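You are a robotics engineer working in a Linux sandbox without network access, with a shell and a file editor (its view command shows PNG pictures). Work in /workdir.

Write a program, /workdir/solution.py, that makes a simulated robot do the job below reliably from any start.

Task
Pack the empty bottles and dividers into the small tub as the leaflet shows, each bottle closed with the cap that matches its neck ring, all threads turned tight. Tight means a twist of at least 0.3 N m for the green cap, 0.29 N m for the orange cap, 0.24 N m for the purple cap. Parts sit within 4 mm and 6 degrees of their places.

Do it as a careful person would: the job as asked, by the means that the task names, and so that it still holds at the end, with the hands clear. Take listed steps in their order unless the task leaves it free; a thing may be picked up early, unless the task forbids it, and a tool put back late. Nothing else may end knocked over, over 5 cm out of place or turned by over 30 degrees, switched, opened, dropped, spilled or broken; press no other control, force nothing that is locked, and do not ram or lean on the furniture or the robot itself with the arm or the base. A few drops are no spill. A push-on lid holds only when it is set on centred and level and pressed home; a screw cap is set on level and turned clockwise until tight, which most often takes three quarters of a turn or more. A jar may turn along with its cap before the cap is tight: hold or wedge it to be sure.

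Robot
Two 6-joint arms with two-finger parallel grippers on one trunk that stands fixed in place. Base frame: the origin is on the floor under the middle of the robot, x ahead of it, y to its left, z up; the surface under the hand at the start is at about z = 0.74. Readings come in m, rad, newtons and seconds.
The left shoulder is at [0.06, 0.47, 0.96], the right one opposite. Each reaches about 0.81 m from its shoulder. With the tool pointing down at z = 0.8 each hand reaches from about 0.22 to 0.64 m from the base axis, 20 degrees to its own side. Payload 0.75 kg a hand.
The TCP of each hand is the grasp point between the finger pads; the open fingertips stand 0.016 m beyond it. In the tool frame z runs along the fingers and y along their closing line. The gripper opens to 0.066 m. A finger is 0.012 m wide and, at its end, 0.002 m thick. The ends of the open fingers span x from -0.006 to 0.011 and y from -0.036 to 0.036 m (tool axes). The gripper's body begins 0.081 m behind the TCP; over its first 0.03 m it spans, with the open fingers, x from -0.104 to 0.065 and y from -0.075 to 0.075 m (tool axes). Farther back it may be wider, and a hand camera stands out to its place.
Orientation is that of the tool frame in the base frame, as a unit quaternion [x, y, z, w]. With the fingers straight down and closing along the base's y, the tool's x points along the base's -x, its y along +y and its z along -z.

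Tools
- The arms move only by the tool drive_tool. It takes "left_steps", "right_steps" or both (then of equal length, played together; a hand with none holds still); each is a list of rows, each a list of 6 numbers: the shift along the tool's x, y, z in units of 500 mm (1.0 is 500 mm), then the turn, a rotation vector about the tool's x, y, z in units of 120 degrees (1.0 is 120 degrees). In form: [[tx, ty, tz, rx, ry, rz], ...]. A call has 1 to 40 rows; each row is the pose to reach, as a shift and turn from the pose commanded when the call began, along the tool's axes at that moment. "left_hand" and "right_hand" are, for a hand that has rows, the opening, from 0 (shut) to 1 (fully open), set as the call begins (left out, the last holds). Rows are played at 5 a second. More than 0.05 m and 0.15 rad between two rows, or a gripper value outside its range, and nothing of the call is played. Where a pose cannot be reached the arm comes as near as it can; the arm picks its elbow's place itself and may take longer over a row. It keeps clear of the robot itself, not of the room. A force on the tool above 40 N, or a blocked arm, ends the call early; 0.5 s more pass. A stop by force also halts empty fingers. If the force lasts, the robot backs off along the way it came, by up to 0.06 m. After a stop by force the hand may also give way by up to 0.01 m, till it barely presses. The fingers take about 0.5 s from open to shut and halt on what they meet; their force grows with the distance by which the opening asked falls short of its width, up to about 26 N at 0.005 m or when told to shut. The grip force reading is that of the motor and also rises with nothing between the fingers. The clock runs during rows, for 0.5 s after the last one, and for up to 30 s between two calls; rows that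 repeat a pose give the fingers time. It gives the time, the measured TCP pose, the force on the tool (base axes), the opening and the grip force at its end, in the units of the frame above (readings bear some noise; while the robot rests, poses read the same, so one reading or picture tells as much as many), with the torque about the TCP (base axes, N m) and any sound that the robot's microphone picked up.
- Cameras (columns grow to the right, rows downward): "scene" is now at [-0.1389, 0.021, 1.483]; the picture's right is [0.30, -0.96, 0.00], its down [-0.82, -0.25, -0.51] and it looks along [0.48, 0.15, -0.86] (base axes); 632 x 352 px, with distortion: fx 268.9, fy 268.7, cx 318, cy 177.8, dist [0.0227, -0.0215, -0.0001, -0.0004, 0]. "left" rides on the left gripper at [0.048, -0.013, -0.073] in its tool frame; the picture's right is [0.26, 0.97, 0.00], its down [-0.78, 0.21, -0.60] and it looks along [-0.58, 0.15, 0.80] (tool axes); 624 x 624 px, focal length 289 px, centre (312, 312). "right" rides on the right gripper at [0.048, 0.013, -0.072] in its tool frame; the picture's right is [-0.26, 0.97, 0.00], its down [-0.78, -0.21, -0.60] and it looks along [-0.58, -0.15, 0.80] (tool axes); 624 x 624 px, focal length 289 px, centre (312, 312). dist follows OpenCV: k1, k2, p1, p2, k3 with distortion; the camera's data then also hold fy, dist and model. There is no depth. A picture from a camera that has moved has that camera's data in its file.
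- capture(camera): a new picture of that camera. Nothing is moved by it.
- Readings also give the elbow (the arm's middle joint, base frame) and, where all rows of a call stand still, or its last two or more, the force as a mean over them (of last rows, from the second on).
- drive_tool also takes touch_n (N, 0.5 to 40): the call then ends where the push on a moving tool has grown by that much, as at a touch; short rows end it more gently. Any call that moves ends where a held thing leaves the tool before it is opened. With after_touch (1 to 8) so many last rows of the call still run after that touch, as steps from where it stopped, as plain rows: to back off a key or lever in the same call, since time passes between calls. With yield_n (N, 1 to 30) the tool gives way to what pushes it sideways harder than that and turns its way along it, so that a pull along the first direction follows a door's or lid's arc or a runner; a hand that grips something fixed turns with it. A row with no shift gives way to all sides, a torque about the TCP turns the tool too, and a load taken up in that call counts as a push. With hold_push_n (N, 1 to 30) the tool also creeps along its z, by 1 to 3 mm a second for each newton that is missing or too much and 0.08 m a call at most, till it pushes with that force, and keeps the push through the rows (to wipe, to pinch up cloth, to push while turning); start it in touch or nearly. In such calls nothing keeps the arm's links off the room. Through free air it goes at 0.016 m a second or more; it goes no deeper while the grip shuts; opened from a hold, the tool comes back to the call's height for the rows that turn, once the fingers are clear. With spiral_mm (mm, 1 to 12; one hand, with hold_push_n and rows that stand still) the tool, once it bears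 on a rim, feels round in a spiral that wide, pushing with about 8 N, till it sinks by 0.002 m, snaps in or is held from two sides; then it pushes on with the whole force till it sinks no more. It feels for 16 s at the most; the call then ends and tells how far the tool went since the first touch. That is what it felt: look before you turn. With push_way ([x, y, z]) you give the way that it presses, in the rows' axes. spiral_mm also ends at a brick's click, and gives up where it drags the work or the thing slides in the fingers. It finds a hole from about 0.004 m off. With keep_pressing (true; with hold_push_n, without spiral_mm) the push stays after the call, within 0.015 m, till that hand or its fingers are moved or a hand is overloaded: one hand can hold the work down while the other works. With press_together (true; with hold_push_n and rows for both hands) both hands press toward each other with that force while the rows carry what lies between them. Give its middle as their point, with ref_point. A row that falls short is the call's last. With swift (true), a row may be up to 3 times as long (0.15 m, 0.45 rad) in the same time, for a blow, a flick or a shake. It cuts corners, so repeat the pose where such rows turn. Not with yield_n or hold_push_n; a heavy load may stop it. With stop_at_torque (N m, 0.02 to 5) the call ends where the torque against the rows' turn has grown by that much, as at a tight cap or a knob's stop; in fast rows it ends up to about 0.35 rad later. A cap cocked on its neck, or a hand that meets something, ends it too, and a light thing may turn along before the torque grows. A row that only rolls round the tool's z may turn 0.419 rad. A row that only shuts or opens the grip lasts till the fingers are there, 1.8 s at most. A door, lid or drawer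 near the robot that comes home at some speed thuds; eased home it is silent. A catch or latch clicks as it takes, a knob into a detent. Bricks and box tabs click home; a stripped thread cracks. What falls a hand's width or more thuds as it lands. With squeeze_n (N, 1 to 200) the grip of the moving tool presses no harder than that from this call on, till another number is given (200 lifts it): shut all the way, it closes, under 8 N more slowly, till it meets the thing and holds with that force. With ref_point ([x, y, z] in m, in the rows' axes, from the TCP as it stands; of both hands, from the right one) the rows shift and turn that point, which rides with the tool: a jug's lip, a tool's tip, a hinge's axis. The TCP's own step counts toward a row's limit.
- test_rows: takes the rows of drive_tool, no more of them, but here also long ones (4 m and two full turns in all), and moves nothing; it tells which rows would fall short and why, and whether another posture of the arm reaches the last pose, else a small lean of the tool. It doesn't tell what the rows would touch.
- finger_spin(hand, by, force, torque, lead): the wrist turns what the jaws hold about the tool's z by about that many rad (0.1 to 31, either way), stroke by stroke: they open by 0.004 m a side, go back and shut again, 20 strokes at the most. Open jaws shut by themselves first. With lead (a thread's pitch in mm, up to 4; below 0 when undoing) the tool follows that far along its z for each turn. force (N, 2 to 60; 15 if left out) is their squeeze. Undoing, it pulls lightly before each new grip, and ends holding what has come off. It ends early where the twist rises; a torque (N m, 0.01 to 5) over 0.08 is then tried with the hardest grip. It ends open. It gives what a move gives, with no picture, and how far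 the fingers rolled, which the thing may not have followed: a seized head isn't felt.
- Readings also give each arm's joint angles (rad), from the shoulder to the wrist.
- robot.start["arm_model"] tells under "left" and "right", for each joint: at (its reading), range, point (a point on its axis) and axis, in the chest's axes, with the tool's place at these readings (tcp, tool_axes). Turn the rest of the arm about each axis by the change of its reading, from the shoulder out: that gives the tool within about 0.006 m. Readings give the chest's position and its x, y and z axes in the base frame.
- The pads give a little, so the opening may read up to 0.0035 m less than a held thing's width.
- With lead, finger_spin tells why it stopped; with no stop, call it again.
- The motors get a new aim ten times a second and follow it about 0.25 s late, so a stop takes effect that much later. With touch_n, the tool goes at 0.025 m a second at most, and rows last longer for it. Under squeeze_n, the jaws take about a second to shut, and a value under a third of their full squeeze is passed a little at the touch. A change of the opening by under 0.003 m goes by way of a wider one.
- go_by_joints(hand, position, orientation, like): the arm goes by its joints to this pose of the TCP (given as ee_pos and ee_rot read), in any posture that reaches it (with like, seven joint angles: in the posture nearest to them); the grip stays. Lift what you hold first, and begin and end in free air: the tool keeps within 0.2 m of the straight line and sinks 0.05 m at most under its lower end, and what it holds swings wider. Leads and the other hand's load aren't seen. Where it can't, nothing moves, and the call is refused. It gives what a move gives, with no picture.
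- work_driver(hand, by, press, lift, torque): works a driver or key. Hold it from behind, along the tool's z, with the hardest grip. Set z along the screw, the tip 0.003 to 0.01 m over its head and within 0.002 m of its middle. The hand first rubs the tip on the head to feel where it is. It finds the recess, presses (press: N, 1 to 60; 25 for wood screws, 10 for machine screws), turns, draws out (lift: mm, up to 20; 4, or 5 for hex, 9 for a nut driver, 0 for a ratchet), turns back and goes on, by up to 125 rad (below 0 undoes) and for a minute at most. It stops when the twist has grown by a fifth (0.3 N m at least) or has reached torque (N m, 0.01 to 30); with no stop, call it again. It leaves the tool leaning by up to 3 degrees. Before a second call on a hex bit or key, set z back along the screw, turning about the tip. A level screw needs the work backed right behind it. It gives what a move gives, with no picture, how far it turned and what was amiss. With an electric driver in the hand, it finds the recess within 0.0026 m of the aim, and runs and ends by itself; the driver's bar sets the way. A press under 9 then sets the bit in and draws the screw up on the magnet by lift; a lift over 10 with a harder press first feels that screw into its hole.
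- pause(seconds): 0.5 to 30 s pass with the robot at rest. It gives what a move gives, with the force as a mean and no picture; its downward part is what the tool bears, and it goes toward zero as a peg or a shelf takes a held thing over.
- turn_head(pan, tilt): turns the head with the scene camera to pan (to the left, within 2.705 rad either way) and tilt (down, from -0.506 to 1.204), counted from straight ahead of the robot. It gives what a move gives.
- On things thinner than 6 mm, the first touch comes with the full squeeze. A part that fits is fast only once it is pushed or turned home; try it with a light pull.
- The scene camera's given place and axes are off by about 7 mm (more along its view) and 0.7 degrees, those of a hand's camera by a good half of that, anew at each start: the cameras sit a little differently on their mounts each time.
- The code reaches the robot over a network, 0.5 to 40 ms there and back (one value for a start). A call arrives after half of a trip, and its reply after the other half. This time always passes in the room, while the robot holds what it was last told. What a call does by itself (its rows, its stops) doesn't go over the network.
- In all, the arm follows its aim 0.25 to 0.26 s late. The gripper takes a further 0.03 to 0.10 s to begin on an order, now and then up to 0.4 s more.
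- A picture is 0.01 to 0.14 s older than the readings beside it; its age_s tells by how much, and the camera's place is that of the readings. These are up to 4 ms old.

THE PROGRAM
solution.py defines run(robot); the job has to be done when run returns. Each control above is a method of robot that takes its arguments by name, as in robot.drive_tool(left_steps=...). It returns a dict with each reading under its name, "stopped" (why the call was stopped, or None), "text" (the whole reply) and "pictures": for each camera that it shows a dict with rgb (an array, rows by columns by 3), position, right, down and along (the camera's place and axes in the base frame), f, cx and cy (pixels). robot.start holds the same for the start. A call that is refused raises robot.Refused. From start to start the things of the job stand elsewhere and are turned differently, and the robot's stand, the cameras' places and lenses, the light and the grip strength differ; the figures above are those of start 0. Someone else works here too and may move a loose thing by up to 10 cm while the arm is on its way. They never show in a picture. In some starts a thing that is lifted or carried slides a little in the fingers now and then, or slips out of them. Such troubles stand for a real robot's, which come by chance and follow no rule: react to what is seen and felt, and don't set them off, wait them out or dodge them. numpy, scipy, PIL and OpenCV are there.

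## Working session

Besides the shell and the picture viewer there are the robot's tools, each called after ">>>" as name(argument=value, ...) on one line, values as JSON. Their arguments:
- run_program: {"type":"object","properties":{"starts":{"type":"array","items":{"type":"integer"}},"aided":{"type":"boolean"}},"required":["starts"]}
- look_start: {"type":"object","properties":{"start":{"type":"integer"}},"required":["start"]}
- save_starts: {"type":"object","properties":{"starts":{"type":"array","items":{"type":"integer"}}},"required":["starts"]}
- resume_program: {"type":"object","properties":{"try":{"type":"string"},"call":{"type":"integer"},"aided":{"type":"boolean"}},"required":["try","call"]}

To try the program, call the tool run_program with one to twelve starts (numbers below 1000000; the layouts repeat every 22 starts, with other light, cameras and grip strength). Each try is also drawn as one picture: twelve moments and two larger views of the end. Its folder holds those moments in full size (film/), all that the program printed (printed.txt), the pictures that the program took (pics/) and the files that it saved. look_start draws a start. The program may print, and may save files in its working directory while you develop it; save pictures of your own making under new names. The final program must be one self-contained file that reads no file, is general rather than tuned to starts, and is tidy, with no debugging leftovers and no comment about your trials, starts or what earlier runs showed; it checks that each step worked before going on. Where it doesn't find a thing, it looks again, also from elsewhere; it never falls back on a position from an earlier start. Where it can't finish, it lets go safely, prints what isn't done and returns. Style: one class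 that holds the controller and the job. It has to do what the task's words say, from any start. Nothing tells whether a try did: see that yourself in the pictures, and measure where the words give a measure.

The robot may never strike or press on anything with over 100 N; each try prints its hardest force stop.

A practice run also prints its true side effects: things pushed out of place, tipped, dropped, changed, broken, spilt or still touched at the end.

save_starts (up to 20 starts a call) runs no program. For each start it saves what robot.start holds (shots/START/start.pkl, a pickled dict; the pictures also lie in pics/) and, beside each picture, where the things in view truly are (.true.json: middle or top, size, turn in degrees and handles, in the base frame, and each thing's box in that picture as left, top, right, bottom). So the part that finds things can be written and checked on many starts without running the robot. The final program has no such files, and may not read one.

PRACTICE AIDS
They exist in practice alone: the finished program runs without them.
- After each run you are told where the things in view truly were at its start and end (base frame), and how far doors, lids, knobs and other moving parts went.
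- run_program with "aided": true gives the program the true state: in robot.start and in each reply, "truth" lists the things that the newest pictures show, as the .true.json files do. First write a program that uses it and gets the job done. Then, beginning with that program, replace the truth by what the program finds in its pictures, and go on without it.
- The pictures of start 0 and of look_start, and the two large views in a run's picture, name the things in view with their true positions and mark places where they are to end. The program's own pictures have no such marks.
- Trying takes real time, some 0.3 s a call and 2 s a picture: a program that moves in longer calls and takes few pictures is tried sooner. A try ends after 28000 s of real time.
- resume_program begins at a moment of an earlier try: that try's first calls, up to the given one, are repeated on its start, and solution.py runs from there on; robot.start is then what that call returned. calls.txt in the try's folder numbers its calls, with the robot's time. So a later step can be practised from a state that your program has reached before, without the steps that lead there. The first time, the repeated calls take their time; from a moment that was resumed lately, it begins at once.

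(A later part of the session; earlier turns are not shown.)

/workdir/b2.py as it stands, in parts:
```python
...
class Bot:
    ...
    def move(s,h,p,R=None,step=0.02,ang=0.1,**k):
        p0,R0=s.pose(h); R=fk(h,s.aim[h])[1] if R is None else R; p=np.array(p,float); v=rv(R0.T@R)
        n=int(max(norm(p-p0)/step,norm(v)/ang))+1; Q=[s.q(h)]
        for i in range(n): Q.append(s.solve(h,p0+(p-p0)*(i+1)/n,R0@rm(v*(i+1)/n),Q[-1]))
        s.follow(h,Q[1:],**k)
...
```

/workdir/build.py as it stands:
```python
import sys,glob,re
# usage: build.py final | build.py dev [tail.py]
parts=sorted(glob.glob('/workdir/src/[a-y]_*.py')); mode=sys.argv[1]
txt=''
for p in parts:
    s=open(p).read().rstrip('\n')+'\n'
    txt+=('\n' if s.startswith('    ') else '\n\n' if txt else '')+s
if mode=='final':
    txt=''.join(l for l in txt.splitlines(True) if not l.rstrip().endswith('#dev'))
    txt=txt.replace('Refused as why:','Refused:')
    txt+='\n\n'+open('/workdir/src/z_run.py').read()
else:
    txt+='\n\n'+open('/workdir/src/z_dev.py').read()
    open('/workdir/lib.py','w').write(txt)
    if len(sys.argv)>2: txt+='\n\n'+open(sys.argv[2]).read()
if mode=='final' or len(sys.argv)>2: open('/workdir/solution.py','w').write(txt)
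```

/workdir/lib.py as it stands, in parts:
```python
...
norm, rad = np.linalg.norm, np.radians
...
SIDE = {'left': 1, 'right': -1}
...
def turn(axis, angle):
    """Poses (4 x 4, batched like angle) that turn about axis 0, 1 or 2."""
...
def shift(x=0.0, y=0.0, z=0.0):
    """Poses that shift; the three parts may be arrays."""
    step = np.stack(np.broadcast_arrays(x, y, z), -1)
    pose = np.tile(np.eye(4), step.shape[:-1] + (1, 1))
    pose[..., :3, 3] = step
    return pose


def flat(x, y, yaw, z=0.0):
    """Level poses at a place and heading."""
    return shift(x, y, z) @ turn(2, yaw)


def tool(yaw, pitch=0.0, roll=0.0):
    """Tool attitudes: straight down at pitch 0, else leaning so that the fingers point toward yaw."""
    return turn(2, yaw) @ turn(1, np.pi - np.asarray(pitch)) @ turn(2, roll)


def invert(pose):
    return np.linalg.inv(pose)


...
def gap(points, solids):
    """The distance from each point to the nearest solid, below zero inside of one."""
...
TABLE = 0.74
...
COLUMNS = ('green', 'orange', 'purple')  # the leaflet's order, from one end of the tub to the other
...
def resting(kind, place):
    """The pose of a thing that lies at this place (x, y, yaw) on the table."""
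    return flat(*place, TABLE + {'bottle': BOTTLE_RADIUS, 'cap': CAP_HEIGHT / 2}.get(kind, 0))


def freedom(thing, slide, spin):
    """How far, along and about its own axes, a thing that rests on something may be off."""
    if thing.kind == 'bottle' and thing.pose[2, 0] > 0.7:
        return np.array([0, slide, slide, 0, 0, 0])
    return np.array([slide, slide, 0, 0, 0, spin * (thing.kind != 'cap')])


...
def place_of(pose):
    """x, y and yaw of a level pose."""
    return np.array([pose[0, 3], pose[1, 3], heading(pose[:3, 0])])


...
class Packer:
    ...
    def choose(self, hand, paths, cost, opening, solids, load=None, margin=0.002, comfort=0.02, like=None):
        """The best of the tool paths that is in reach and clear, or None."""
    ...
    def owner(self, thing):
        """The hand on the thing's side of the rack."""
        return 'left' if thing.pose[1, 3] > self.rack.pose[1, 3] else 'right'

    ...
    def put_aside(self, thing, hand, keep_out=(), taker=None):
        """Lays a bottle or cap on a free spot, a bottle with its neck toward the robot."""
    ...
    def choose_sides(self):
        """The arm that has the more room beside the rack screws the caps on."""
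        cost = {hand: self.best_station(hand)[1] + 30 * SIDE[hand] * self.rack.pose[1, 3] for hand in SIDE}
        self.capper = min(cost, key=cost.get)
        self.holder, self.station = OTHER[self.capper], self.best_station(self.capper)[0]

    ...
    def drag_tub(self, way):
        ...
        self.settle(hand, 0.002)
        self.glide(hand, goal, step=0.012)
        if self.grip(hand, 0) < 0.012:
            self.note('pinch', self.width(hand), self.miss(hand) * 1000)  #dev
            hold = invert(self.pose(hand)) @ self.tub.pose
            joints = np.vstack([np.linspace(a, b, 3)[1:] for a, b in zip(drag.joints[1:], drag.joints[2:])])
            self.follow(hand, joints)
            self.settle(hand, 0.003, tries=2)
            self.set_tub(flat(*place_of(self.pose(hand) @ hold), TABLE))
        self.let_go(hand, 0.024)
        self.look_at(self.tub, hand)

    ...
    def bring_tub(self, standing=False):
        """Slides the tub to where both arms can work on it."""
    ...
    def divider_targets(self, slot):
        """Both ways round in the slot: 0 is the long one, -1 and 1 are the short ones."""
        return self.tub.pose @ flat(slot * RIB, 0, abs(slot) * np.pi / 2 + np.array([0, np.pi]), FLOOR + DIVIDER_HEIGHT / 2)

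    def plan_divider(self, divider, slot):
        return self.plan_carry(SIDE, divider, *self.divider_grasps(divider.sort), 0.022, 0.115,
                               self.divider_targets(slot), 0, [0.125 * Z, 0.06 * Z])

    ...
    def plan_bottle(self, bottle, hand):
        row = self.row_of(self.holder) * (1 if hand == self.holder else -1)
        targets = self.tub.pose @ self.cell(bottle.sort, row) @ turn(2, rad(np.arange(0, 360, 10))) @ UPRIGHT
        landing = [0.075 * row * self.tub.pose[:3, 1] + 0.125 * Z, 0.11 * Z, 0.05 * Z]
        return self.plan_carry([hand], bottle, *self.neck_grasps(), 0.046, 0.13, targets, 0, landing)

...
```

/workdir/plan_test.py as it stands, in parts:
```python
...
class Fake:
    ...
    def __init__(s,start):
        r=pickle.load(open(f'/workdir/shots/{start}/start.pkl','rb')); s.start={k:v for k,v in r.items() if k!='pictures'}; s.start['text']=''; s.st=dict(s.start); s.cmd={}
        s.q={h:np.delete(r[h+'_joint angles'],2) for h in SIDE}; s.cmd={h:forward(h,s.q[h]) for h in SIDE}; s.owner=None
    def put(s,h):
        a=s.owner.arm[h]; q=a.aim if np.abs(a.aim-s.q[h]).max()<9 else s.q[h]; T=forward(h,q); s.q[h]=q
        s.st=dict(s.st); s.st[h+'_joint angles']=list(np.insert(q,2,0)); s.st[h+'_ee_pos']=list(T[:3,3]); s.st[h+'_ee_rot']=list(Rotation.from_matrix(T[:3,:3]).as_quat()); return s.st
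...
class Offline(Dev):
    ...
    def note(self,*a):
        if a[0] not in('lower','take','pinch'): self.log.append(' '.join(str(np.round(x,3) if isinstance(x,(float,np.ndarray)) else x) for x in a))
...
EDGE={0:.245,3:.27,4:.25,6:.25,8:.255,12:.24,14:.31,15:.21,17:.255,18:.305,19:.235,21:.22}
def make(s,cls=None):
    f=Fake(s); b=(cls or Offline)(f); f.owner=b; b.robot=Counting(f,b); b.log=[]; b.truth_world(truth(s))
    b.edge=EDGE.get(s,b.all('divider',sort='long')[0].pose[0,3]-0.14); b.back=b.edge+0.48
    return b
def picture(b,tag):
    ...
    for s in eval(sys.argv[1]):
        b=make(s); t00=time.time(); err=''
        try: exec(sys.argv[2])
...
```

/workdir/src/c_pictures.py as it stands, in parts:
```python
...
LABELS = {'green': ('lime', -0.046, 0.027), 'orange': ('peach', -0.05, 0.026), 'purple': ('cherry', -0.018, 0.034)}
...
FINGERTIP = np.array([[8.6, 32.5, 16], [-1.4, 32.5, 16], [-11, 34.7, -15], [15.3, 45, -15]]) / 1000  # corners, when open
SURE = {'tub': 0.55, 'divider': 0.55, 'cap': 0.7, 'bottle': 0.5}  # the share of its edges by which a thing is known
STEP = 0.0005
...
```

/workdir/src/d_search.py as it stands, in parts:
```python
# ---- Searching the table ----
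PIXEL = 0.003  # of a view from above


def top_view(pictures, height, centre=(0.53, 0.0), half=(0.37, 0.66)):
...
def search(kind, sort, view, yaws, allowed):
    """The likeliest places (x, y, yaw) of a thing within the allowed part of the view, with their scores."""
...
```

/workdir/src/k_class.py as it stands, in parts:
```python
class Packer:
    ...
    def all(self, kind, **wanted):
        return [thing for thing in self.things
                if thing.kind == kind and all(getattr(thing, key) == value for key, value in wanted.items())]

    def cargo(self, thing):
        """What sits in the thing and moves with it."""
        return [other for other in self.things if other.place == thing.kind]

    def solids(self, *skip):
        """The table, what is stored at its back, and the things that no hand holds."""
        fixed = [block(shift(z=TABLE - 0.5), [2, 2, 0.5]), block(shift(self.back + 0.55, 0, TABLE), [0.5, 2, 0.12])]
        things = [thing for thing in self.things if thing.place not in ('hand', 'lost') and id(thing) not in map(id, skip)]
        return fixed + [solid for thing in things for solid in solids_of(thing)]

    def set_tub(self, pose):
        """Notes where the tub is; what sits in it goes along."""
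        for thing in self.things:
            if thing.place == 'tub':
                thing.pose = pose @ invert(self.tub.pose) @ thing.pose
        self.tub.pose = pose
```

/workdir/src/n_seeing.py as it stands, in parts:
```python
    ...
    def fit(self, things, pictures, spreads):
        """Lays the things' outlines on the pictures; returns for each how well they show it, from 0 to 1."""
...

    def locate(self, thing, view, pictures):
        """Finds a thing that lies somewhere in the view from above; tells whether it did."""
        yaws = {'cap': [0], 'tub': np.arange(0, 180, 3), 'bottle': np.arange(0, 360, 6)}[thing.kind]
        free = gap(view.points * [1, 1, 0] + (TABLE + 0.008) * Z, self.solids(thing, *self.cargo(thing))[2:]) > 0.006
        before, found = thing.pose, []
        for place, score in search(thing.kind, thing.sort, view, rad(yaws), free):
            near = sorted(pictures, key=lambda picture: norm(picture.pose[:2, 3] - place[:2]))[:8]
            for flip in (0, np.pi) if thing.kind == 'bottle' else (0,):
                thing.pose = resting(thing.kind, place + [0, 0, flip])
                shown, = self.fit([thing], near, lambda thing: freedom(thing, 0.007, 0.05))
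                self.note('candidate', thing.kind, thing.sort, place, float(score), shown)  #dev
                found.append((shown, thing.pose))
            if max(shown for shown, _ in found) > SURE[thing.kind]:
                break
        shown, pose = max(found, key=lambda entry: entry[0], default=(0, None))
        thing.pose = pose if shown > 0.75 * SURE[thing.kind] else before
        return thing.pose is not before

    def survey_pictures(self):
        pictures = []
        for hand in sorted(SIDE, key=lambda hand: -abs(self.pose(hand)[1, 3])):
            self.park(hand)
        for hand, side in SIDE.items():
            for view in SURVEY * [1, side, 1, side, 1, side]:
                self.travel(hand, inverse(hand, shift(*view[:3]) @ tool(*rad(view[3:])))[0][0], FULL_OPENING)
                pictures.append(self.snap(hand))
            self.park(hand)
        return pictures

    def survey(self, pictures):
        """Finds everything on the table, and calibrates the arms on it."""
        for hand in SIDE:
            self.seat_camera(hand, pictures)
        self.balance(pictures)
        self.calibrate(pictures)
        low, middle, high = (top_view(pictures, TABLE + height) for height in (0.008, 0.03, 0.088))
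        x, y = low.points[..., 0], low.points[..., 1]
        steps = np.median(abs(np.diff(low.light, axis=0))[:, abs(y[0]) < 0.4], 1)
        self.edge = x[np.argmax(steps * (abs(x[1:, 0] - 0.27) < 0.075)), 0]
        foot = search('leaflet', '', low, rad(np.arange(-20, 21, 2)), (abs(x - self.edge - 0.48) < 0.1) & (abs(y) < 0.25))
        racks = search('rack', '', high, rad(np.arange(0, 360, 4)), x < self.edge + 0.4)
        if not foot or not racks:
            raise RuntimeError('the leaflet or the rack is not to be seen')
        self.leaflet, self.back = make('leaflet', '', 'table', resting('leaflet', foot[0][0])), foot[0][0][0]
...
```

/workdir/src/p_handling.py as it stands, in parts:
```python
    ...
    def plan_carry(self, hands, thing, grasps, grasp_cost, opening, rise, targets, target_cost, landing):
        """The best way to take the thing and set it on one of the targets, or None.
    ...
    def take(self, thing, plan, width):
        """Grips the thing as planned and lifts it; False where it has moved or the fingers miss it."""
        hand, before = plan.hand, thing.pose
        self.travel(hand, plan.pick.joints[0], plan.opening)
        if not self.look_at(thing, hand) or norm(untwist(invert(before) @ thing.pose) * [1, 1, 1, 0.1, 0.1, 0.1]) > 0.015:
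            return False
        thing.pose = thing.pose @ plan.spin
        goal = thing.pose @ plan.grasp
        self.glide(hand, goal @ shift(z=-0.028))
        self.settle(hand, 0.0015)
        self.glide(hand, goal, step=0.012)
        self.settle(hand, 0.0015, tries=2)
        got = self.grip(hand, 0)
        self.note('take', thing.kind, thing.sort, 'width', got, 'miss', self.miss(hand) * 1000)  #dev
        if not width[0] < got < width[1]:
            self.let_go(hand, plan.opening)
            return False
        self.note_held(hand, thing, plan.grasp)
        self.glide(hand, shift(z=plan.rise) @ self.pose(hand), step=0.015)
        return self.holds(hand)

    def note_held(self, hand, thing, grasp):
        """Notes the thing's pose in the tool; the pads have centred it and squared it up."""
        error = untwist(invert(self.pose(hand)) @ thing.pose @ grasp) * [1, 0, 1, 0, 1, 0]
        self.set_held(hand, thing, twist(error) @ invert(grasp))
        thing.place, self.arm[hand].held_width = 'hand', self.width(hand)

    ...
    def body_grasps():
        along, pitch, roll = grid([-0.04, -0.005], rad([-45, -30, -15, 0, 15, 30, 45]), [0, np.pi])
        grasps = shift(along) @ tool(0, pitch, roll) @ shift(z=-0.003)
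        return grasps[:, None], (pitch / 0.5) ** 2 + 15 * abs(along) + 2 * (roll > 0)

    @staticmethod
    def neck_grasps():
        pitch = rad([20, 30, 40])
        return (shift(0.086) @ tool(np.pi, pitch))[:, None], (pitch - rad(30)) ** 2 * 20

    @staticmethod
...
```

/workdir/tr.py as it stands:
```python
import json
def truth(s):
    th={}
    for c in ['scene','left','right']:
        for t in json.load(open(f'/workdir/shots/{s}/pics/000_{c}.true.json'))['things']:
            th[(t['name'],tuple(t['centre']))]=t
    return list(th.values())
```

```bash
cd /workdir && python3 - <<'E'
p='src/n_seeing.py'; s=open(p).read()
a=s.index("    def locate(self"); b=s.index("    def survey_pictures")
s=s[:a]+'''    def locate(self, thing, view, pictures):
        """Finds a thing that lies somewhere in the view from above; tells whether it did."""
        yaws = {'cap': [0], 'tub': np.arange(0, 180, 3), 'bottle': np.arange(0, 360, 6)}[thing.kind]
        free = gap(view.points * [1, 1, 0] + (TABLE + 0.008) * Z, self.solids(thing, *self.cargo(thing))[2:]) > 0.006
        before, best, starts = thing.pose, (0.8 * SURE[thing.kind], thing.pose), []
        for place, _ in search(thing.kind, thing.sort, view, rad(yaws), free):
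            pose = resting(thing.kind, place)
            if thing.kind == 'bottle':
                starts += [pose, pose @ flat(sum(LABELS[thing.sort][1:]), 0, np.pi)]
            else:
                starts.append(pose @ turn(2, np.pi * (before is not None and pose[:3, 0] @ before[:3, 0] < 0)))
        for pose in starts:
            self.move(thing, pose)
            near = sorted(pictures, key=lambda picture: norm(picture.pose[:2, 3] - pose[:2, 3]))[:8]
            shown, = self.fit([thing], near, lambda thing: freedom(thing, 0.007, 0.06))
            self.note('candidate', thing.kind, thing.sort, place_of(pose), 0.0, shown)  #dev
            if shown > best[0]:
                best = shown, thing.pose
            if shown > SURE[thing.kind]:
                break
        self.move(thing, best[1])
        return thing.pose is not before

'''+s[b:]
s=s.replace("for height in (0.008, 0.03, 0.088))","for height in VIEW_HEIGHT.values())")
open(p,'w').write(s)
p='src/d_search.py'; s=open(p).read()
s=s.replace("PIXEL = 0.003  # of a view from above\n","PIXEL = 0.003  # of a view from above\nVIEW_HEIGHT = {'cap': 0.008, 'bottle': 0.042, 'tub': 0.088}  # where the things show best\n")
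open(p,'w').write(s)
p='src/k_class.py'; s=open(p).read()
a=s.index("    def set_tub")
s=s[:a]+'''    def move(self, thing, pose):
        """Notes where a thing is; what sits in it goes along."""
        for other in self.cargo(thing):
            other.pose = pose @ invert(thing.pose) @ other.pose
        thing.pose = pose
'''
open(p,'w').write(s)
E
sed -i 's/self.set_tub(/self.move(self.tub, /' src/*.py; sed -i "s/'bottle': 0.5}/'bottle': 0.47}/" src/c_pictures.py; python3 build.py dev
cat > t/p4.py <<'E'
b.choose_sides(); b.bring_tub(True)
out=''
for d,slot in zip(sorted(b.all('divider'),key=lambda d:-d.pose[0,3]),(0,1,-1)):
    p=b.plan_divider(d,slot); out+=' | '+(f'{p.hand[0]} {p.pick.cost:.1f} {p.put.cost:.1f}' if p else 'NONE')
    d.pose=b.divider_targets(slot)[0]; d.place='tub'
b.bring_tub()
for c in COLUMNS:
    for t in b.all('bottle',sort=c):
        h=b.owner(t); p=b.plan_bottle(t,h); out+=f' | {c[0]}{h[0]}'
        if p is None:
            out+=' turn'; b.put_aside(t,h,[]); p=b.plan_bottle(t,h)
        if p is None: out+=' NONE'; t.place='hand'; continue
        out+=f' {p.pick.cost:.1f} {p.put.cost:.1f}'
        t.pose=p.target; t.place='tub'
print(out, 'asides',sum(l.startswith('aside') for l in b.log),'drags',sum(l.startswith('drag') for l in b.log))
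E
sed -i "s/^def make(s,cls=None)/def make_one(s,cls=None)/; s/b=make(s);/b=make_one(s);/; s/s.start={k:v for k,v in r.items() if k!='pictures'}/s.start=dict(r)/" plan_test.py
(OMP_NUM_THREADS=1 python3 plan_test.py 'range(11)' "$(cat t/p4.py)" > v/pa.txt 2>&1 &
OMP_NUM_THREADS=1 python3 plan_test.py 'range(11,22)' "$(cat t/p4.py)" > v/pb.txt 2>&1; wait); cat v/pa.txt v/pb.txt
```

```text
 | r 5.7 2.0 | r 3.7 0.5 | r 1.5 0.6 | gl turn 1.7 1.3 | gr turn 1.6 0.5 | or 3.8 0.9 | ol 4.2 0.8 | pl turn 1.2 1.6 | pr 2.1 0.8 asides 8 drags 1
0 right [ 0.375  -0.175   0.4538] calls 104 t 225 cpu 7 
1 right [ 0.415  -0.185   0.5061] calls 14 t 29 cpu 1 the purple bottle cannot be moved
2 right [ 0.385  -0.175   0.4538] calls 16 t 37 cpu 2 the purple bottle cannot be moved
 | l 2.2 0.4 | l 1.8 0.4 | l 1.0 0.5 | gl 4.0 0.5 | gr turn 1.0 0.9 | or 1.7 0.6 | ol 1.6 0.6 | pl 3.6 1.0 | pr turn 1.3 1.7 asides 7 drags 1
3 left [0.39   0.175  2.6878] calls 89 t 185 cpu 5 
 | NONE | l 6.7 1.9 | l 2.0 0.5 | gl 1.4 0.4 | gr turn 1.4 0.5 | or 5.3 0.7 | ol 5.7 0.5 | pl 3.6 1.0 | pr turn 1.8 0.5 asides 7 drags 1
4 left [0.38   0.175  2.6878] calls 85 t 183 cpu 6 
 | NONE | r 6.5 0.4 | r 1.3 0.2 | gl turn 1.8 1.3 | gr turn 1.6 0.4 | or 2.1 0.4 | ol 1.9 1.9 | pl turn 1.6 1.7 | pr 3.7 0.6 asides 7 drags 1
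5 right [ 0.415  -0.195   0.5061] calls 89 t 197 cpu 5 
 | NONE | l 6.5 0.4 | l 1.4 0.3 | gl 1.7 0.5 | gr turn 1.6 0.4 | or 4.1 0.8 | ol 3.6 0.6 | pl 0.8 0.5 | pr turn 1.7 1.3 asides 8 drags 2
6 left [0.38   0.175  2.6878] calls 109 t 238 cpu 7 
 | l 1.8 0.4 | l 0.8 0.4 | l 0.6 0.4 | gl turn 1.4 0.6 | gr turn 1.2 1.2 | or 1.4 0.7 | ol 2.4 0.5 | pl 3.7 0.6 | pr turn 1.4 1.1 asides 7 drags 1
7 left [0.37   0.18   2.6878] calls 84 t 182 cpu 6 
 | l 4.0 1.8 | l 1.9 0.3 | l 0.9 0.4 | gl 2.7 0.5 | gr turn 1.2 1.3 | or 1.3 0.6 | ol 1.3 0.6 | pl 3.7 1.0 | pr turn 2.8 1.5 asides 7 drags 1
8 left [0.385  0.175  2.6878] calls 90 t 191 cpu 6 
 | r 5.4 1.9 | r 3.3 0.4 | r 1.1 0.4 | gl turn 1.2 1.0 | gr turn 1.0 0.5 | or 1.5 0.5 | ol 3.8 0.7 | pl turn 1.8 1.2 | pr 3.6 1.0 asides 6 drags 1
9 right [ 0.37   -0.165   0.4538] calls 76 t 167 cpu 6 
 | r 2.9 0.5 | r 1.6 0.4 | r 0.8 0.4 | gl turn 1.6 0.5 | gr turn 1.4 0.6 | or turn 0.9 0.4 | ol 2.1 0.6 | pl turn 1.5 1.6 | pr 3.7 1.0 asides 7 drags 1
10 right [ 0.37   -0.165   0.4538] calls 89 t 197 cpu 6 
 | r 5.2 0.8 | r 1.6 0.3 | r 0.4 0.2 | gl turn 1.6 0.7 | gr turn 1.2 0.8 | or 3.7 0.5 | ol 1.1 1.0 | pl turn 1.6 1.0 | pr 1.3 0.6 asides 7 drags 1
11 right [ 0.385  -0.18    0.4538] calls 90 t 202 cpu 6 
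 | r 4.4 1.9 | r 1.8 0.4 | r 0.9 0.3 | gl turn 1.9 1.5 | gr 3.7 0.7 | or 0.8 0.4 | ol turn 2.6 0.8 | pl turn 1.9 1.5 | pr 1.0 0.5 asides 9 drags 1
12 right [ 0.37   -0.165   0.4538] calls 112 t 233 cpu 7 
 | l 1.7 0.5 | l 0.8 0.3 | l 0.6 0.4 | gl 1.9 0.6 | gr turn 1.1 1.3 | or 1.6 0.6 | ol turn 0.5 0.5 | pl 3.9 0.9 | pr turn 1.5 1.6 asides 7 drags 1
13 left [0.34   0.19   2.7402] calls 85 t 185 cpu 6 
14 left [0.41   0.18   2.6354] calls 13 t 29 cpu 1 the green bottle cannot be moved
 | l 3.8 0.6 | l 2.0 0.4 | l 0.9 0.5 | gl 1.2 0.9 | gr turn 1.4 0.6 | or 0.8 0.8 | ol 2.7 0.6 | pl 3.6 0.9 | pr turn 1.3 1.6 asides 7 drags 1
15 left [0.34   0.19   2.7402] calls 83 t 175 cpu 6 
 | r 7.4 2.1 | r 4.7 0.5 | r 1.9 0.5 | gl turn 1.8 0.9 | gr turn 4.6 0.9 | or 3.6 0.4 | ol 1.3 0.7 | pl turn 2.0 1.1 | pr 3.7 0.6 asides 8 drags 1
16 right [ 0.37   -0.165   0.4538] calls 104 t 223 cpu 7 
 | NONE | r 8.0 1.9 | r 2.8 2.0 | gl turn 1.6 0.5 | gr 3.7 0.6 | or 1.1 0.6 | ol 5.3 0.7 | pl turn 1.6 1.5 | pr 1.4 0.7 asides 7 drags 1
17 right [ 0.385  -0.175   0.4538] calls 92 t 203 cpu 7 
 | NONE | r 6.7 0.4 | r 1.9 0.3 | gl turn 1.6 0.9 | gr 3.7 0.7 | or 7.0 0.4 | ol 4.3 0.9 | pl turn 1.6 1.1 | pr 2.0 0.4 asides 8 drags 2
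18 right [ 0.405  -0.18    0.5061] calls 108 t 234 cpu 7 
 | l 5.7 1.6 | l 3.5 0.6 | l 1.9 0.5 | gl 0.9 0.6 | gr turn 1.1 0.8 | or 4.5 1.2 | ol 1.2 0.5 | pl 3.7 0.6 | pr turn 1.1 0.9 asides 7 drags 1
19 left [0.37   0.165  2.6878] calls 87 t 186 cpu 6 
 | r 6.5 3.8 | r 3.5 0.4 | r 1.1 0.5 | gl turn 1.4 1.6 | gr turn 1.1 0.9 | or 1.4 0.5 | ol 1.1 0.8 | pl turn 1.3 1.9 | pr 3.7 1.4 asides 7 drags 1
20 right [ 0.395  -0.175   0.5061] calls 90 t 197 cpu 6 
 | l 3.9 0.5 | l 1.3 0.3 | l 0.6 0.3 | gl 1.2 0.6 | gr turn 1.4 0.7 | or 3.7 0.7 | ol 2.1 0.5 | pl 3.7 0.9 | pr turn 1.6 1.5 asides 6 drags 1
21 left [0.375  0.18   2.6878] calls 76 t 164 cpu 6 
```

```bash
cd /workdir && OMP_NUM_THREADS=1 python3 plan_test.py '[1,2,14,4,5,18]' "b.choose_sides(); b.bring_tub(True)" v
```

```text
1 right [ 0.415  -0.185   0.5061] calls 14 t 29 cpu 2 the purple bottle cannot be moved
   aside bottle orange [ 0.555 -0.189 -3.124] [ 0.648 -0.49   2.793] 3.492
2 right [ 0.385  -0.175   0.4538] calls 16 t 37 cpu 2 the purple bottle cannot be moved
   aside bottle orange [ 0.513 -0.222 -3.124] [ 0.41  -0.49  -2.793] 3.307
14 left [0.41   0.18   2.6354] calls 13 t 29 cpu 1 the green bottle cannot be moved
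   aside bottle purple [0.582 0.231 0.   ] [0.42  0.49  2.793] 3.044
4 left [0.38   0.175  2.6878] calls 62 t 131 cpu 4 
   aside bottle purple [0.516 0.191 0.   ] [0.4   0.49  2.793] 2.336
   aside bottle green [ 0.562  0.094 -0.035] [ 0.5    0.37  -2.793] 9.107
   aside cap orange [ 0.338  0.238 -1.641] [ 0.3    0.46  -1.571] 5.934
   aside cap purple [ 0.372  0.172 -1.501] [ 0.54   0.505 -1.571] 6.589
   aside cap green [ 0.353  0.054 -1.623] [ 0.36   0.43  -1.571] 6.76
   drag left 18 18 [ 0.56  -0.077 -1.606] [ 0.38   0.175 -0.454] 7.693
5 right [ 0.415  -0.195   0.5061] calls 54 t 114 cpu 3 
   aside bottle orange [ 0.585 -0.249  3.089] [ 0.638 -0.49   2.793] 3.587
   aside bottle purple [ 0.549 -0.122  0.017] [ 0.418 -0.49  -2.793] 8.523
   aside cap green [ 0.377 -0.251 -1.606] [ 0.358 -0.43  -1.571] 5.911
   aside cap orange [ 0.421 -0.136 -1.501] [ 0.418 -0.415 -1.571] 7.074
   drag right 25 25 [ 0.587  0.043 -1.623] [ 0.41  -0.195 -2.635] 8.415
18 right [ 0.405  -0.18    0.5061] calls 86 t 184 cpu 4 
   aside bottle green [ 0.566 -0.265 -0.052] [ 0.415 -0.49  -2.793] 2.57
   aside bottle orange [ 0.581 -0.172  3.107] [ 0.695 -0.49   2.793] 4.061
   aside bottle purple [ 0.574 -0.081  0.035] [ 0.515 -0.37   2.793] 10.963
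   aside cap purple [ 0.363 -0.277 -1.606] [ 0.355 -0.43   1.571] 6.144
   aside cap green [ 0.346 -0.185 -1.658] [ 0.555 -0.505  1.571] 6.156
   aside cap orange [ 0.443 -0.107 -1.78 ] [ 0.415 -0.415  1.571] 7.015
   drag left 15 23 [ 0.61   0.092 -1.466] [ 0.52  -0.118 -2.336] 12.554
   drag right 9 9 [ 0.52  -0.118 -2.336] [ 0.405 -0.18  -2.635] 2.725
```

View /workdir/v/a.png

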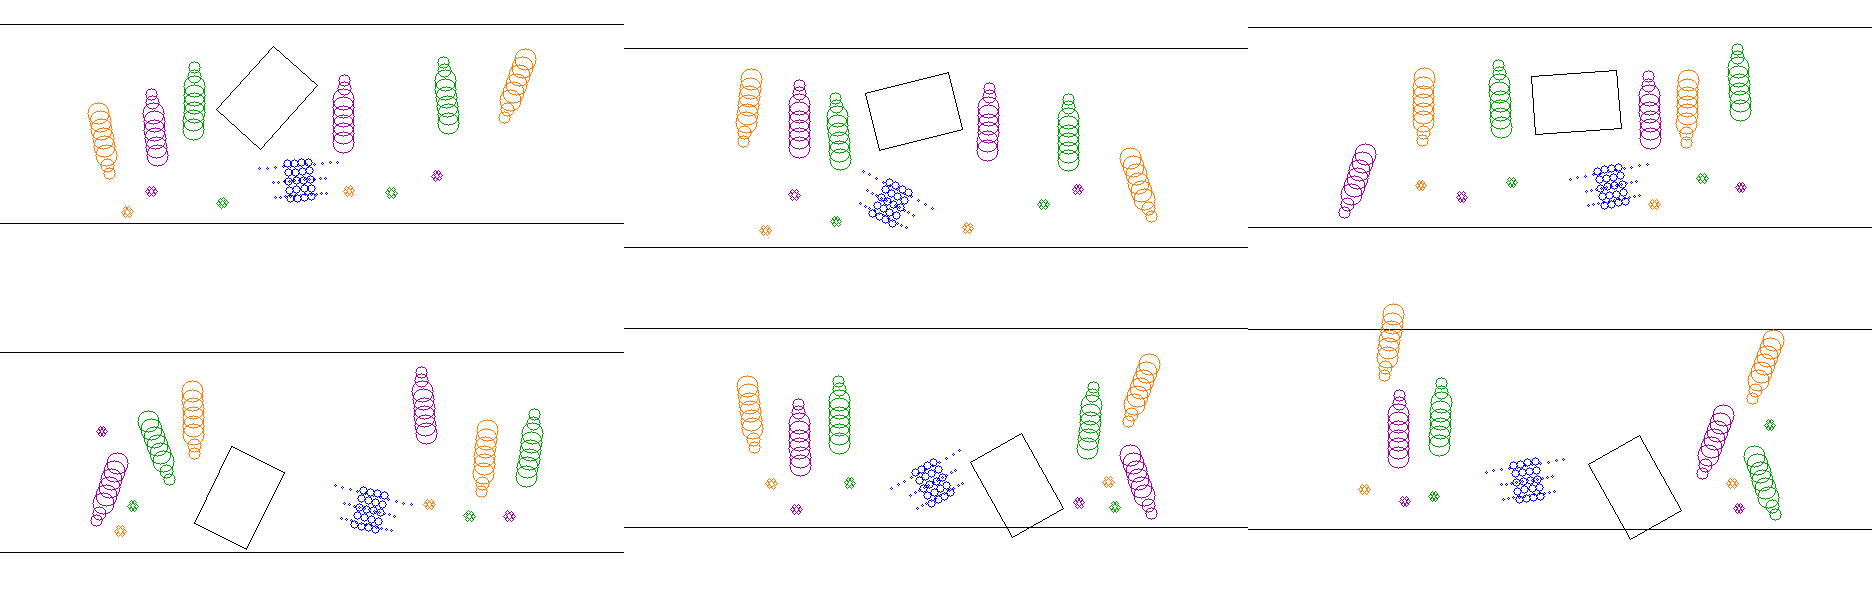

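```bash
cd /workdir && python3 - <<'E'
p='src/p_handling.py'; s=open(p).read()
s=s.replace("""        grasps = shift(along) @ tool(0, pitch, roll) @ shift(z=-0.003)
        return grasps[:, None], (pitch / 0.5) ** 2 + 15 * abs(along) + 2 * (roll > 0)
""","""        grasps, lean = shift(along) @ tool(0, pitch, roll) @ shift(z=-0.003), rad([0, -10, 10, -20, 20])
        return turn(0, lean) @ grasps[:, None], ((pitch / 0.5) ** 2 + 15 * abs(along) + 2 * (roll > 0))[:, None] + (lean / 0.2) ** 2
""")
s=s.replace("""        pitch = rad([20, 30, 40])
        return (shift(0.086) @ tool(np.pi, pitch))[:, None], (pitch - rad(30)) ** 2 * 20
""","""        pitch, lean = rad([[20], [30], [40]]), rad([0, -15, 15, -30, 30])
        return turn(0, lean) @ shift(0.086) @ tool(np.pi, pitch), 20 * (pitch - rad(30)) ** 2 + (lean / 0.3) ** 2
""")
s=s.replace("""        thing.pose = thing.pose @ plan.spin
        goal = thing.pose @ plan.grasp
""","""        goal = thing.pose @ plan.spin @ plan.grasp
""")
s=s.replace("""        self.note_held(hand, thing, plan.grasp)
""","""        thing.pose = thing.pose @ plan.spin
        self.note_held(hand, thing, plan.grasp)
""")
open(p,'w').write(s)
E
python3 build.py dev
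cat > t/p5.py <<'E'
b.choose_sides(); b.bring_tub(True)
d=b.all('divider',sort='long')[0]; print(place_of(d.pose)*[1,1,57.3])
for h in SIDE:
  for along in (-0.055,0,0.055):
    o=''
    for pitch in range(-60,61,10):
      for roll in (0,np.pi):
        g=(shift(along,0,0.032)@tool(0,rad(pitch),roll)@shift(z=-0.012))[None,None]
        poses=d.pose@g[0]; paths=np.stack([poses @ shift(z=-0.06), poses @ shift(z=-0.025), poses, shift(z=0.115) @ poses], 1)
        p=b.choose(h,paths,0,0.022,b.solids(d),margin=0,comfort=0.012)
        if p is None: continue
        pl=b.plan_carry([h],d,g,[0],0.022,0.115,b.divider_targets(0),0,[0.125*Z,0.06*Z])
        o+=f' {pitch}/{roll:.0f}:{p.cost:.1f},'+(f'{pl.put.cost:.1f}' if pl else '-')
    print('  ',h,along,o)
E
OMP_NUM_THREADS=1 python3 plan_test.py '[1,2,14,4,5,6,17,18]' "$(cat t/p5.py)"
```

```text
[  0.458    0.032  -85.0063]
   left -0.055  0/0:4.4,- 0/3:4.6,- 10/0:1.2,- 10/3:1.4,- 20/0:1.0,- 20/3:1.1,- 30/0:1.0,- 30/3:1.1,- 40/0:1.0,- 40/3:1.0,- 50/0:1.2,- 50/3:0.8,- 60/0:1.1,- 60/3:0.9,-
   left 0  20/0:2.6,- 20/3:2.7,- 30/0:2.8,- 30/3:2.8,- 40/0:4.2,- 40/3:4.3,-
   left 0.055  30/0:5.3,- 30/3:5.4,- 40/0:4.2,- 40/3:4.4,-
   right -0.055 
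   right 0  -40/0:5.4,4.2 -40/3:5.3,4.0
   right 0.055  -50/0:4.6,3.4 -50/3:1.2,3.3 -40/0:0.6,3.1 -40/3:0.8,3.0 -30/0:1.4,3.8 -30/3:1.3,3.3
1 right [ 0.415  -0.185   0.5061] calls 69 t 150 cpu 5 
[   0.4       0.092  -118.0087]
   left -0.055  -40/0:5.4,- -40/3:5.4,- -30/0:2.8,- -30/3:3.0,- -20/0:1.4,- -20/3:1.5,- -10/0:0.9,- -10/3:1.0,- 0/0:0.9,- 0/3:0.9,- 10/0:0.9,- 10/3:0.9,- 20/0:1.0,- 20/3:0.9,- 30/0:0.9,- 30/3:0.9,- 40/0:1.0,- 40/3:0.8,- 50/0:1.0,- 50/3:0.7,- 60/0:1.0,- 60/3:1.4,-
   left 0  -30/0:5.6,- -30/3:5.8,- -20/0:2.7,- -20/3:2.9,- -10/0:1.3,- -10/3:1.4,- 0/0:0.9,- 0/3:0.9,- 10/0:1.0,- 10/3:1.0,- 20/0:1.5,- 20/3:1.3,- 30/0:2.7,- 30/3:2.5,- 40/0:4.1,- 40/3:4.1,-
   left 0.055  -10/0:3.9,- -10/3:4.0,- 0/0:1.9,- 0/3:1.9,- 10/0:1.0,- 10/3:1.1,- 20/0:1.5,- 20/3:1.4,- 30/0:2.7,- 30/3:2.6,- 40/0:4.2,- 40/3:4.2,-
   right -0.055 
   right 0  -40/3:4.2,2.1 -30/3:5.0,1.6
   right 0.055  -40/3:2.8,1.2 -30/3:0.8,1.9 -20/3:1.5,0.5
2 right [ 0.385  -0.175   0.4538] calls 54 t 119 cpu 5 
[  0.443   -0.117  -79.0058]
   left -0.055  30/0:3.6,3.2 30/3:4.2,3.8 40/0:0.8,3.0 40/3:1.0,3.3 50/0:0.9,3.4 60/0:0.9,-
   left 0 
   left 0.055 
   right -0.055  -40/0:4.2,- -40/3:4.2,- -30/0:2.9,- -30/3:3.0,- -20/0:1.5,- -20/3:1.6,- -10/0:2.1,- -10/3:2.0,-
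   right 0  -40/0:4.2,- -40/3:4.1,- -30/0:2.8,- -30/3:3.0,- -20/0:1.5,- -20/3:1.6,- -10/0:1.1,- -10/3:1.1,- 0/0:1.4,- 0/3:1.3,- 10/0:3.3,- 10/3:3.2,-
   right 0.055  -60/0:0.8,- -60/3:1.0,- -50/0:0.7,- -50/3:1.1,- -40/0:0.9,- -40/3:1.0,- -30/0:1.0,- -30/3:1.0,- -20/0:1.0,- -20/3:1.1,- -10/0:1.0,- -10/3:1.0,- 0/0:1.0,- 0/3:1.0,- 10/0:1.1,- 10/3:1.0,- 20/0:2.3,- 20/3:2.1,- 30/0:5.7,- 30/3:5.5,-
14 left [0.41   0.18   2.6354] calls 53 t 113 cpu 4 
[   0.386    -0.147  -104.0077]
   left -0.055  50/0:2.5,2.2 50/3:7.3,- 60/0:1.2,-
   left 0 
   left 0.055 
   right -0.055  -40/0:4.2,- -40/3:4.1,- -30/0:2.8,- -30/3:2.8,- -20/0:1.5,- -20/3:1.4,- -10/0:1.1,- -10/3:0.9,- 0/0:1.1,- 0/3:0.9,- 10/0:3.1,- 10/3:2.8,-
   right 0  -40/0:4.2,- -40/3:4.1,- -30/0:2.7,- -30/3:2.8,- -20/0:1.4,- -20/3:1.4,- -10/0:1.1,- -10/3:0.9,- 0/0:1.1,- 0/3:0.8,- 10/0:1.1,- 10/3:0.9,- 20/0:2.0,- 20/3:1.6,-
   right 0.055  -60/0:0.8,- -60/3:1.0,- -50/0:0.7,- -50/3:1.1,- -40/0:0.9,- -40/3:1.0,- -30/0:1.0,- -30/3:0.9,- -20/0:1.0,- -20/3:0.9,- -10/0:1.0,- -10/3:0.8,- 0/0:1.0,- 0/3:0.8,- 10/0:1.1,- 10/3:0.8,- 20/0:1.6,- 20/3:1.3,- 30/0:3.1,- 30/3:2.7,- 40/0:6.3,- 40/3:6.2,-
4 left [0.38   0.175  2.6878] calls 62 t 131 cpu 6 
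[  0.448    0.025  -61.0045]
   left -0.055  0/0:2.4,- 0/3:3.8,- 10/0:0.7,- 10/3:1.8,- 20/0:0.7,- 20/3:1.3,- 30/0:0.7,- 30/3:1.0,- 40/0:3.0,- 40/3:3.0,- 50/0:1.9,- 50/3:1.9,- 60/0:1.4,- 60/3:1.5,-
   left 0  20/0:1.3,- 20/3:2.2,- 30/0:2.3,- 30/3:2.6,- 40/0:5.1,- 40/3:5.4,-
   left 0.055  30/0:3.4,- 30/3:4.2,- 40/0:4.1,- 40/3:4.4,-
   right -0.055 
   right 0 
   right 0.055 
5 right [ 0.415  -0.195   0.5061] calls 54 t 114 cpu 4 
[   0.394    -0.09   -117.0086]
   left -0.055  50/0:3.9,2.3 60/0:5.3,-
   left 0 
   left 0.055 
   right -0.055  -40/0:6.1,- -40/3:5.8,- -30/0:3.0,- -30/3:2.8,- -20/0:2.0,- -20/3:1.4,- -10/0:2.5,- -10/3:1.3,-
   right 0  -40/0:6.5,- -40/3:6.3,- -30/0:3.1,- -30/3:3.0,- -20/0:1.7,- -20/3:1.4,- -10/0:1.7,- -10/3:0.9,- 0/0:2.0,- 0/3:0.9,- 10/0:4.5,- 10/3:3.2,-
   right 0.055  -60/0:0.9,- -60/3:0.9,- -50/0:1.5,- -50/3:1.6,- -40/0:2.8,- -40/3:2.9,- -30/0:1.9,- -30/3:1.6,- -20/0:1.1,- -20/3:0.9,- -10/0:1.3,- -10/3:0.8,- 0/0:1.6,- 0/3:0.8,- 10/0:2.1,- 10/3:0.9,- 20/0:3.2,- 20/3:1.7,-
6 left [0.38   0.175  2.6878] calls 87 t 188 cpu 6 
[  0.415    0.173  -90.0066]
   left -0.055  -40/0:4.4,- -40/3:4.4,- -30/0:2.6,- -30/3:2.9,- -20/0:1.3,- -20/3:1.5,- -10/0:0.9,- -10/3:1.0,- 0/0:0.8,- 0/3:0.9,- 10/0:0.9,- 10/3:0.9,- 20/0:0.9,- 20/3:0.9,- 30/0:0.9,- 30/3:0.9,- 40/0:0.9,- 40/3:0.8,- 50/0:1.0,- 50/3:0.6,- 60/0:1.0,- 60/3:2.4,-
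   left 0  -30/0:4.2,- -30/3:4.5,- -20/0:1.4,- -20/3:1.6,- -10/0:0.9,- -10/3:1.1,- 0/0:0.8,- 0/3:1.0,- 10/0:0.9,- 10/3:1.0,- 20/0:1.4,- 20/3:1.4,- 30/0:2.8,- 30/3:2.6,- 40/0:4.1,- 40/3:4.1,-
   left 0.055  -20/0:4.6,- -20/3:4.8,- -10/0:1.5,- -10/3:1.7,- 0/0:0.9,- 0/3:1.0,- 10/0:0.9,- 10/3:1.1,- 20/0:1.4,- 20/3:1.4,- 30/0:2.8,- 30/3:2.7,- 40/0:4.1,- 40/3:4.2,-
   right -0.055 
   right 0 
   right 0.055  -60/3:0.6,- -50/0:2.3,- -50/3:2.0,2.3
17 right [ 0.385  -0.175   0.4538] calls 69 t 150 cpu 5 
[  0.457   0.084 -81.006]
   left -0.055  -10/0:2.8,- -10/3:3.0,- 0/0:0.8,- 0/3:1.0,- 10/0:0.8,- 10/3:1.0,- 20/0:0.9,- 20/3:1.0,- 30/0:0.9,- 30/3:1.0,- 40/0:0.9,- 40/3:0.9,- 50/0:1.1,- 50/3:0.7,- 60/0:1.0,- 60/3:0.7,-
   left 0  10/0:1.3,- 10/3:1.5,- 20/0:1.4,- 20/3:1.4,- 30/0:2.6,- 30/3:2.6,- 40/0:4.1,- 40/3:4.2,-
   left 0.055  20/0:2.9,- 20/3:3.0,- 30/0:2.6,- 30/3:2.6,- 40/0:4.1,- 40/3:4.3,-
   right -0.055 
   right 0 
   right 0.055  -50/3:1.9,3.3 -40/0:3.8,3.2 -40/3:4.0,3.0
18 right [ 0.405  -0.18    0.5061] calls 86 t 185 cpu 6 
```

```bash
cd /workdir
ls runs/017_start9/*.pkl | wc -l; grep shot runs/017_start9/out.txt | head -50; grep shot runs/02[13]_start9/out.txt runs/022_start9/out.txt
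```

```text
34
[54 t=108.0] shot 1 right divider hover
[55 t=108.0] shot 2 left divider hover
[61 t=114.6] shot 3 left divider in
[66 t=121.9] shot 4 right divider done
[83 t=152.7] shot 5 right divider hover
[84 t=152.7] shot 6 left divider hover
[90 t=158.9] shot 7 left divider in
[95 t=165.7] shot 8 right divider done
[112 t=196.4] shot 9 right divider hover
[113 t=196.4] shot 10 left divider hover
[119 t=202.6] shot 11 left divider in
[124 t=209.4] shot 12 right divider done
[147 t=250.1] shot 13 left bottle lifted
[153 t=262.1] shot 14 left bottle hover
[154 t=262.1] shot 15 right bottle hover
[188 t=316.9] shot 16 right bottle lifted
[193 t=330.9] shot 17 right bottle hover
[194 t=330.9] shot 18 left bottle hover
[213 t=361.4] shot 19 left bottle lifted
[218 t=371.5] shot 20 left bottle hover
[219 t=371.5] shot 21 right bottle hover
[232 t=396.9] shot 22 right bottle lifted
[239 t=411.1] shot 23 right bottle hover
[240 t=411.1] shot 24 left bottle hover
[270 t=464.6] shot 25 left bottle lifted
[279 t=481.5] shot 26 left bottle hover
[280 t=481.5] shot 27 right bottle hover
[301 t=513.0] shot 28 right bottle lifted
[310 t=531.9] shot 29 right bottle hover
[311 t=531.9] shot 30 left bottle hover
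[317 t=542.3] shot 31 left bottles done
[318 t=542.3] shot 32 right bottles done
runs/021_start9/out.txt:[328 t=555.4] shot 33 right cap lifted
runs/021_start9/out.txt:[331 t=559.4] shot 34 left before hold
runs/021_start9/out.txt:[337 t=568.2] shot 35 right cap high
runs/021_start9/out.txt:[338 t=568.2] shot 36 left cap high
runs/021_start9/out.txt:[344 t=573.6] shot 37 left cap low
runs/021_start9/out.txt:[345 t=573.6] shot 38 right cap low
runs/021_start9/out.txt:[348 t=576.8] shot 39 left cap on
runs/021_start9/out.txt:[366 t=615.3] shot 40 left snug
runs/021_start9/out.txt:[384 t=632.2] shot 41 left tight
runs/023_start9/out.txt:[336 t=571.3] shot 33 right cap high
runs/023_start9/out.txt:[337 t=571.3] shot 34 left cap high
runs/023_start9/out.txt:[363 t=609.6] shot 35 left tight
runs/023_start9/out.txt:    b.hold_neck(bot); b.bring_over(plan); b.look_at(bot,h); shot(b,h,'cap high'); shot(b,o,'cap high')
runs/022_start9/out.txt:[331 t=566.5] shot 33 scene 
runs/022_start9/out.txt:[341 t=584.3] shot 34 scene 
```

```bash
cd /workdir && cut -c1-220 runs/023_start9/out.txt | head -60; df -h /workdir | tail -1; du -sh runs
```

```text
[327 t=555.5] take cap green width 0.0301 miss [0.0053 0.3328 0.0318 3.1836 0.8238 1.563 ]
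[333 t=567.0] hold 0.0237 [-0.8131 -0.3906 -4.2614  9.0405  5.5282 -3.8889] 2.8657 0.0068
[336 t=571.3] shot 33 right cap high
[337 t=571.3] shot 34 left cap high
[337 t=571.3] hold err [ 3.8466 -0.9634 -1.0901]
[342 t=578.6] 0.0009
[342 t=578.6] truth  green cap [0.286, -0.169, 0.947] yaw 0.0 tilt 1 in tub [-69.3  31.2 207. ] tub [ 0.362  -0.168  25.0001]
[342 t=578.6] truth  small lime bottle [0.287, -0.168, 0.838] yaw -25.0 tilt 1 in tub [-68.   31.7  98. ] tub [ 0.362  -0.168  25.0001]
[343 t=580.1] [-0.3434 -0.3426  0.5763 -8.0005  3.1614  1.6862]
[343 t=580.1] truth  green cap [0.286, -0.168, 0.932] yaw 0.0 tilt 1 in tub [-68.9  32.1 192. ] tub [ 0.362  -0.168  25.0001]
[346 t=586.1] stroke 295.0733 True [ 0.2858 -0.1688  0.9428] 0.01
[352 t=595.7] regrip 0.0299 [ 0.285  -0.167   0.9441]
[354 t=599.8] !! right stopped in row 6 (right hand): the torque grew by the amount asked; the commanded pose is now the measured one
[354 t=599.8] stroke 451.147 False [ 0.2856 -0.167   0.9439] -0.41
[354 t=599.8] truth  green cap [0.285, -0.17, 0.929] yaw -89.0 tilt 1 in tub [-66.9  31.5 189. ] tub [ 0.359  -0.169  26.0001]
[354 t=599.8] truth  small lime bottle [0.285, -0.171, 0.839] yaw -34.0 tilt 1 in tub [-67.4  30.6  99. ] tub [ 0.359  -0.169  26.0001]
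[356 t=601.9] tighten 0.21 0.2 -0.21 3.2436
[358 t=604.0] tighten 0.32 0.33 -0.34 3.9135
[360 t=606.1] tighten 0.42 0.43 -0.4 4.1528
[360 t=606.1] 0.425
[360 t=606.1] truth  green cap [0.285, -0.17, 0.929] yaw -95.0 tilt 1 in tub [-66.9  31.5 189. ] tub [ 0.359  -0.169  26.0001]
[360 t=606.1] truth  small lime bottle [0.285, -0.171, 0.839] yaw -35.0 tilt 1 in tub [-67.4  30.6  99. ] tub [ 0.359  -0.169  26.0001]
[363 t=609.6] shot 35 left tight
[365 t=612.9] truth  green cap [0.286, -0.172, 0.928] yaw -94.0 tilt 0 in tub [-66.9  29.3 188. ] tub [ 0.359  -0.169  26.0001]
[365 t=612.9] truth  small lime bottle [0.286, -0.172, 0.838] yaw -35.0 tilt 0 in tub [-66.9  29.3  98. ] tub [ 0.359  -0.169  26.0001]
[375 t=629.7] !! right stopped in row 3 (right hand): the force on the tool passed its limit at 46 N (the readings are from after the stop); the commanded pose is now the measured one
[376 t=631.2] take cap orange width 0.0 miss [ 0.0868  0.6569 -0.2248 -0.4789 -2.5199 -5.7968]
[389 t=658.8] hold 0.0232 [ 1.8409  0.6735 -3.8264  6.9624 18.1386  0.1961] 2.7779 0.0071
[389 t=658.8] Traceback (most recent call last):
  File "solution.py", line 1016, in dev_run
    try: main(b)
         ~~~~^^^
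  File "solution.py", line 1046, in main
    b.hold_neck(bot); b.bring_over(plan); b.look_at(bot,h); shot(b,h,'cap high'); shot(b,o,'cap high')
                      ~~~~~~~~~~~~^^^^^^
  File "solution.py", line 622, in bring_over
    self.travel(plan.hand, plan.put.joints[0])
                ^^^^^^^^^
AttributeError: 'NoneType' object has no attribute 'hand'

[389 t=658.8] cpu 2.0397
/dev/vda        252G  2.3G   79G   3% /
739M	runs
```

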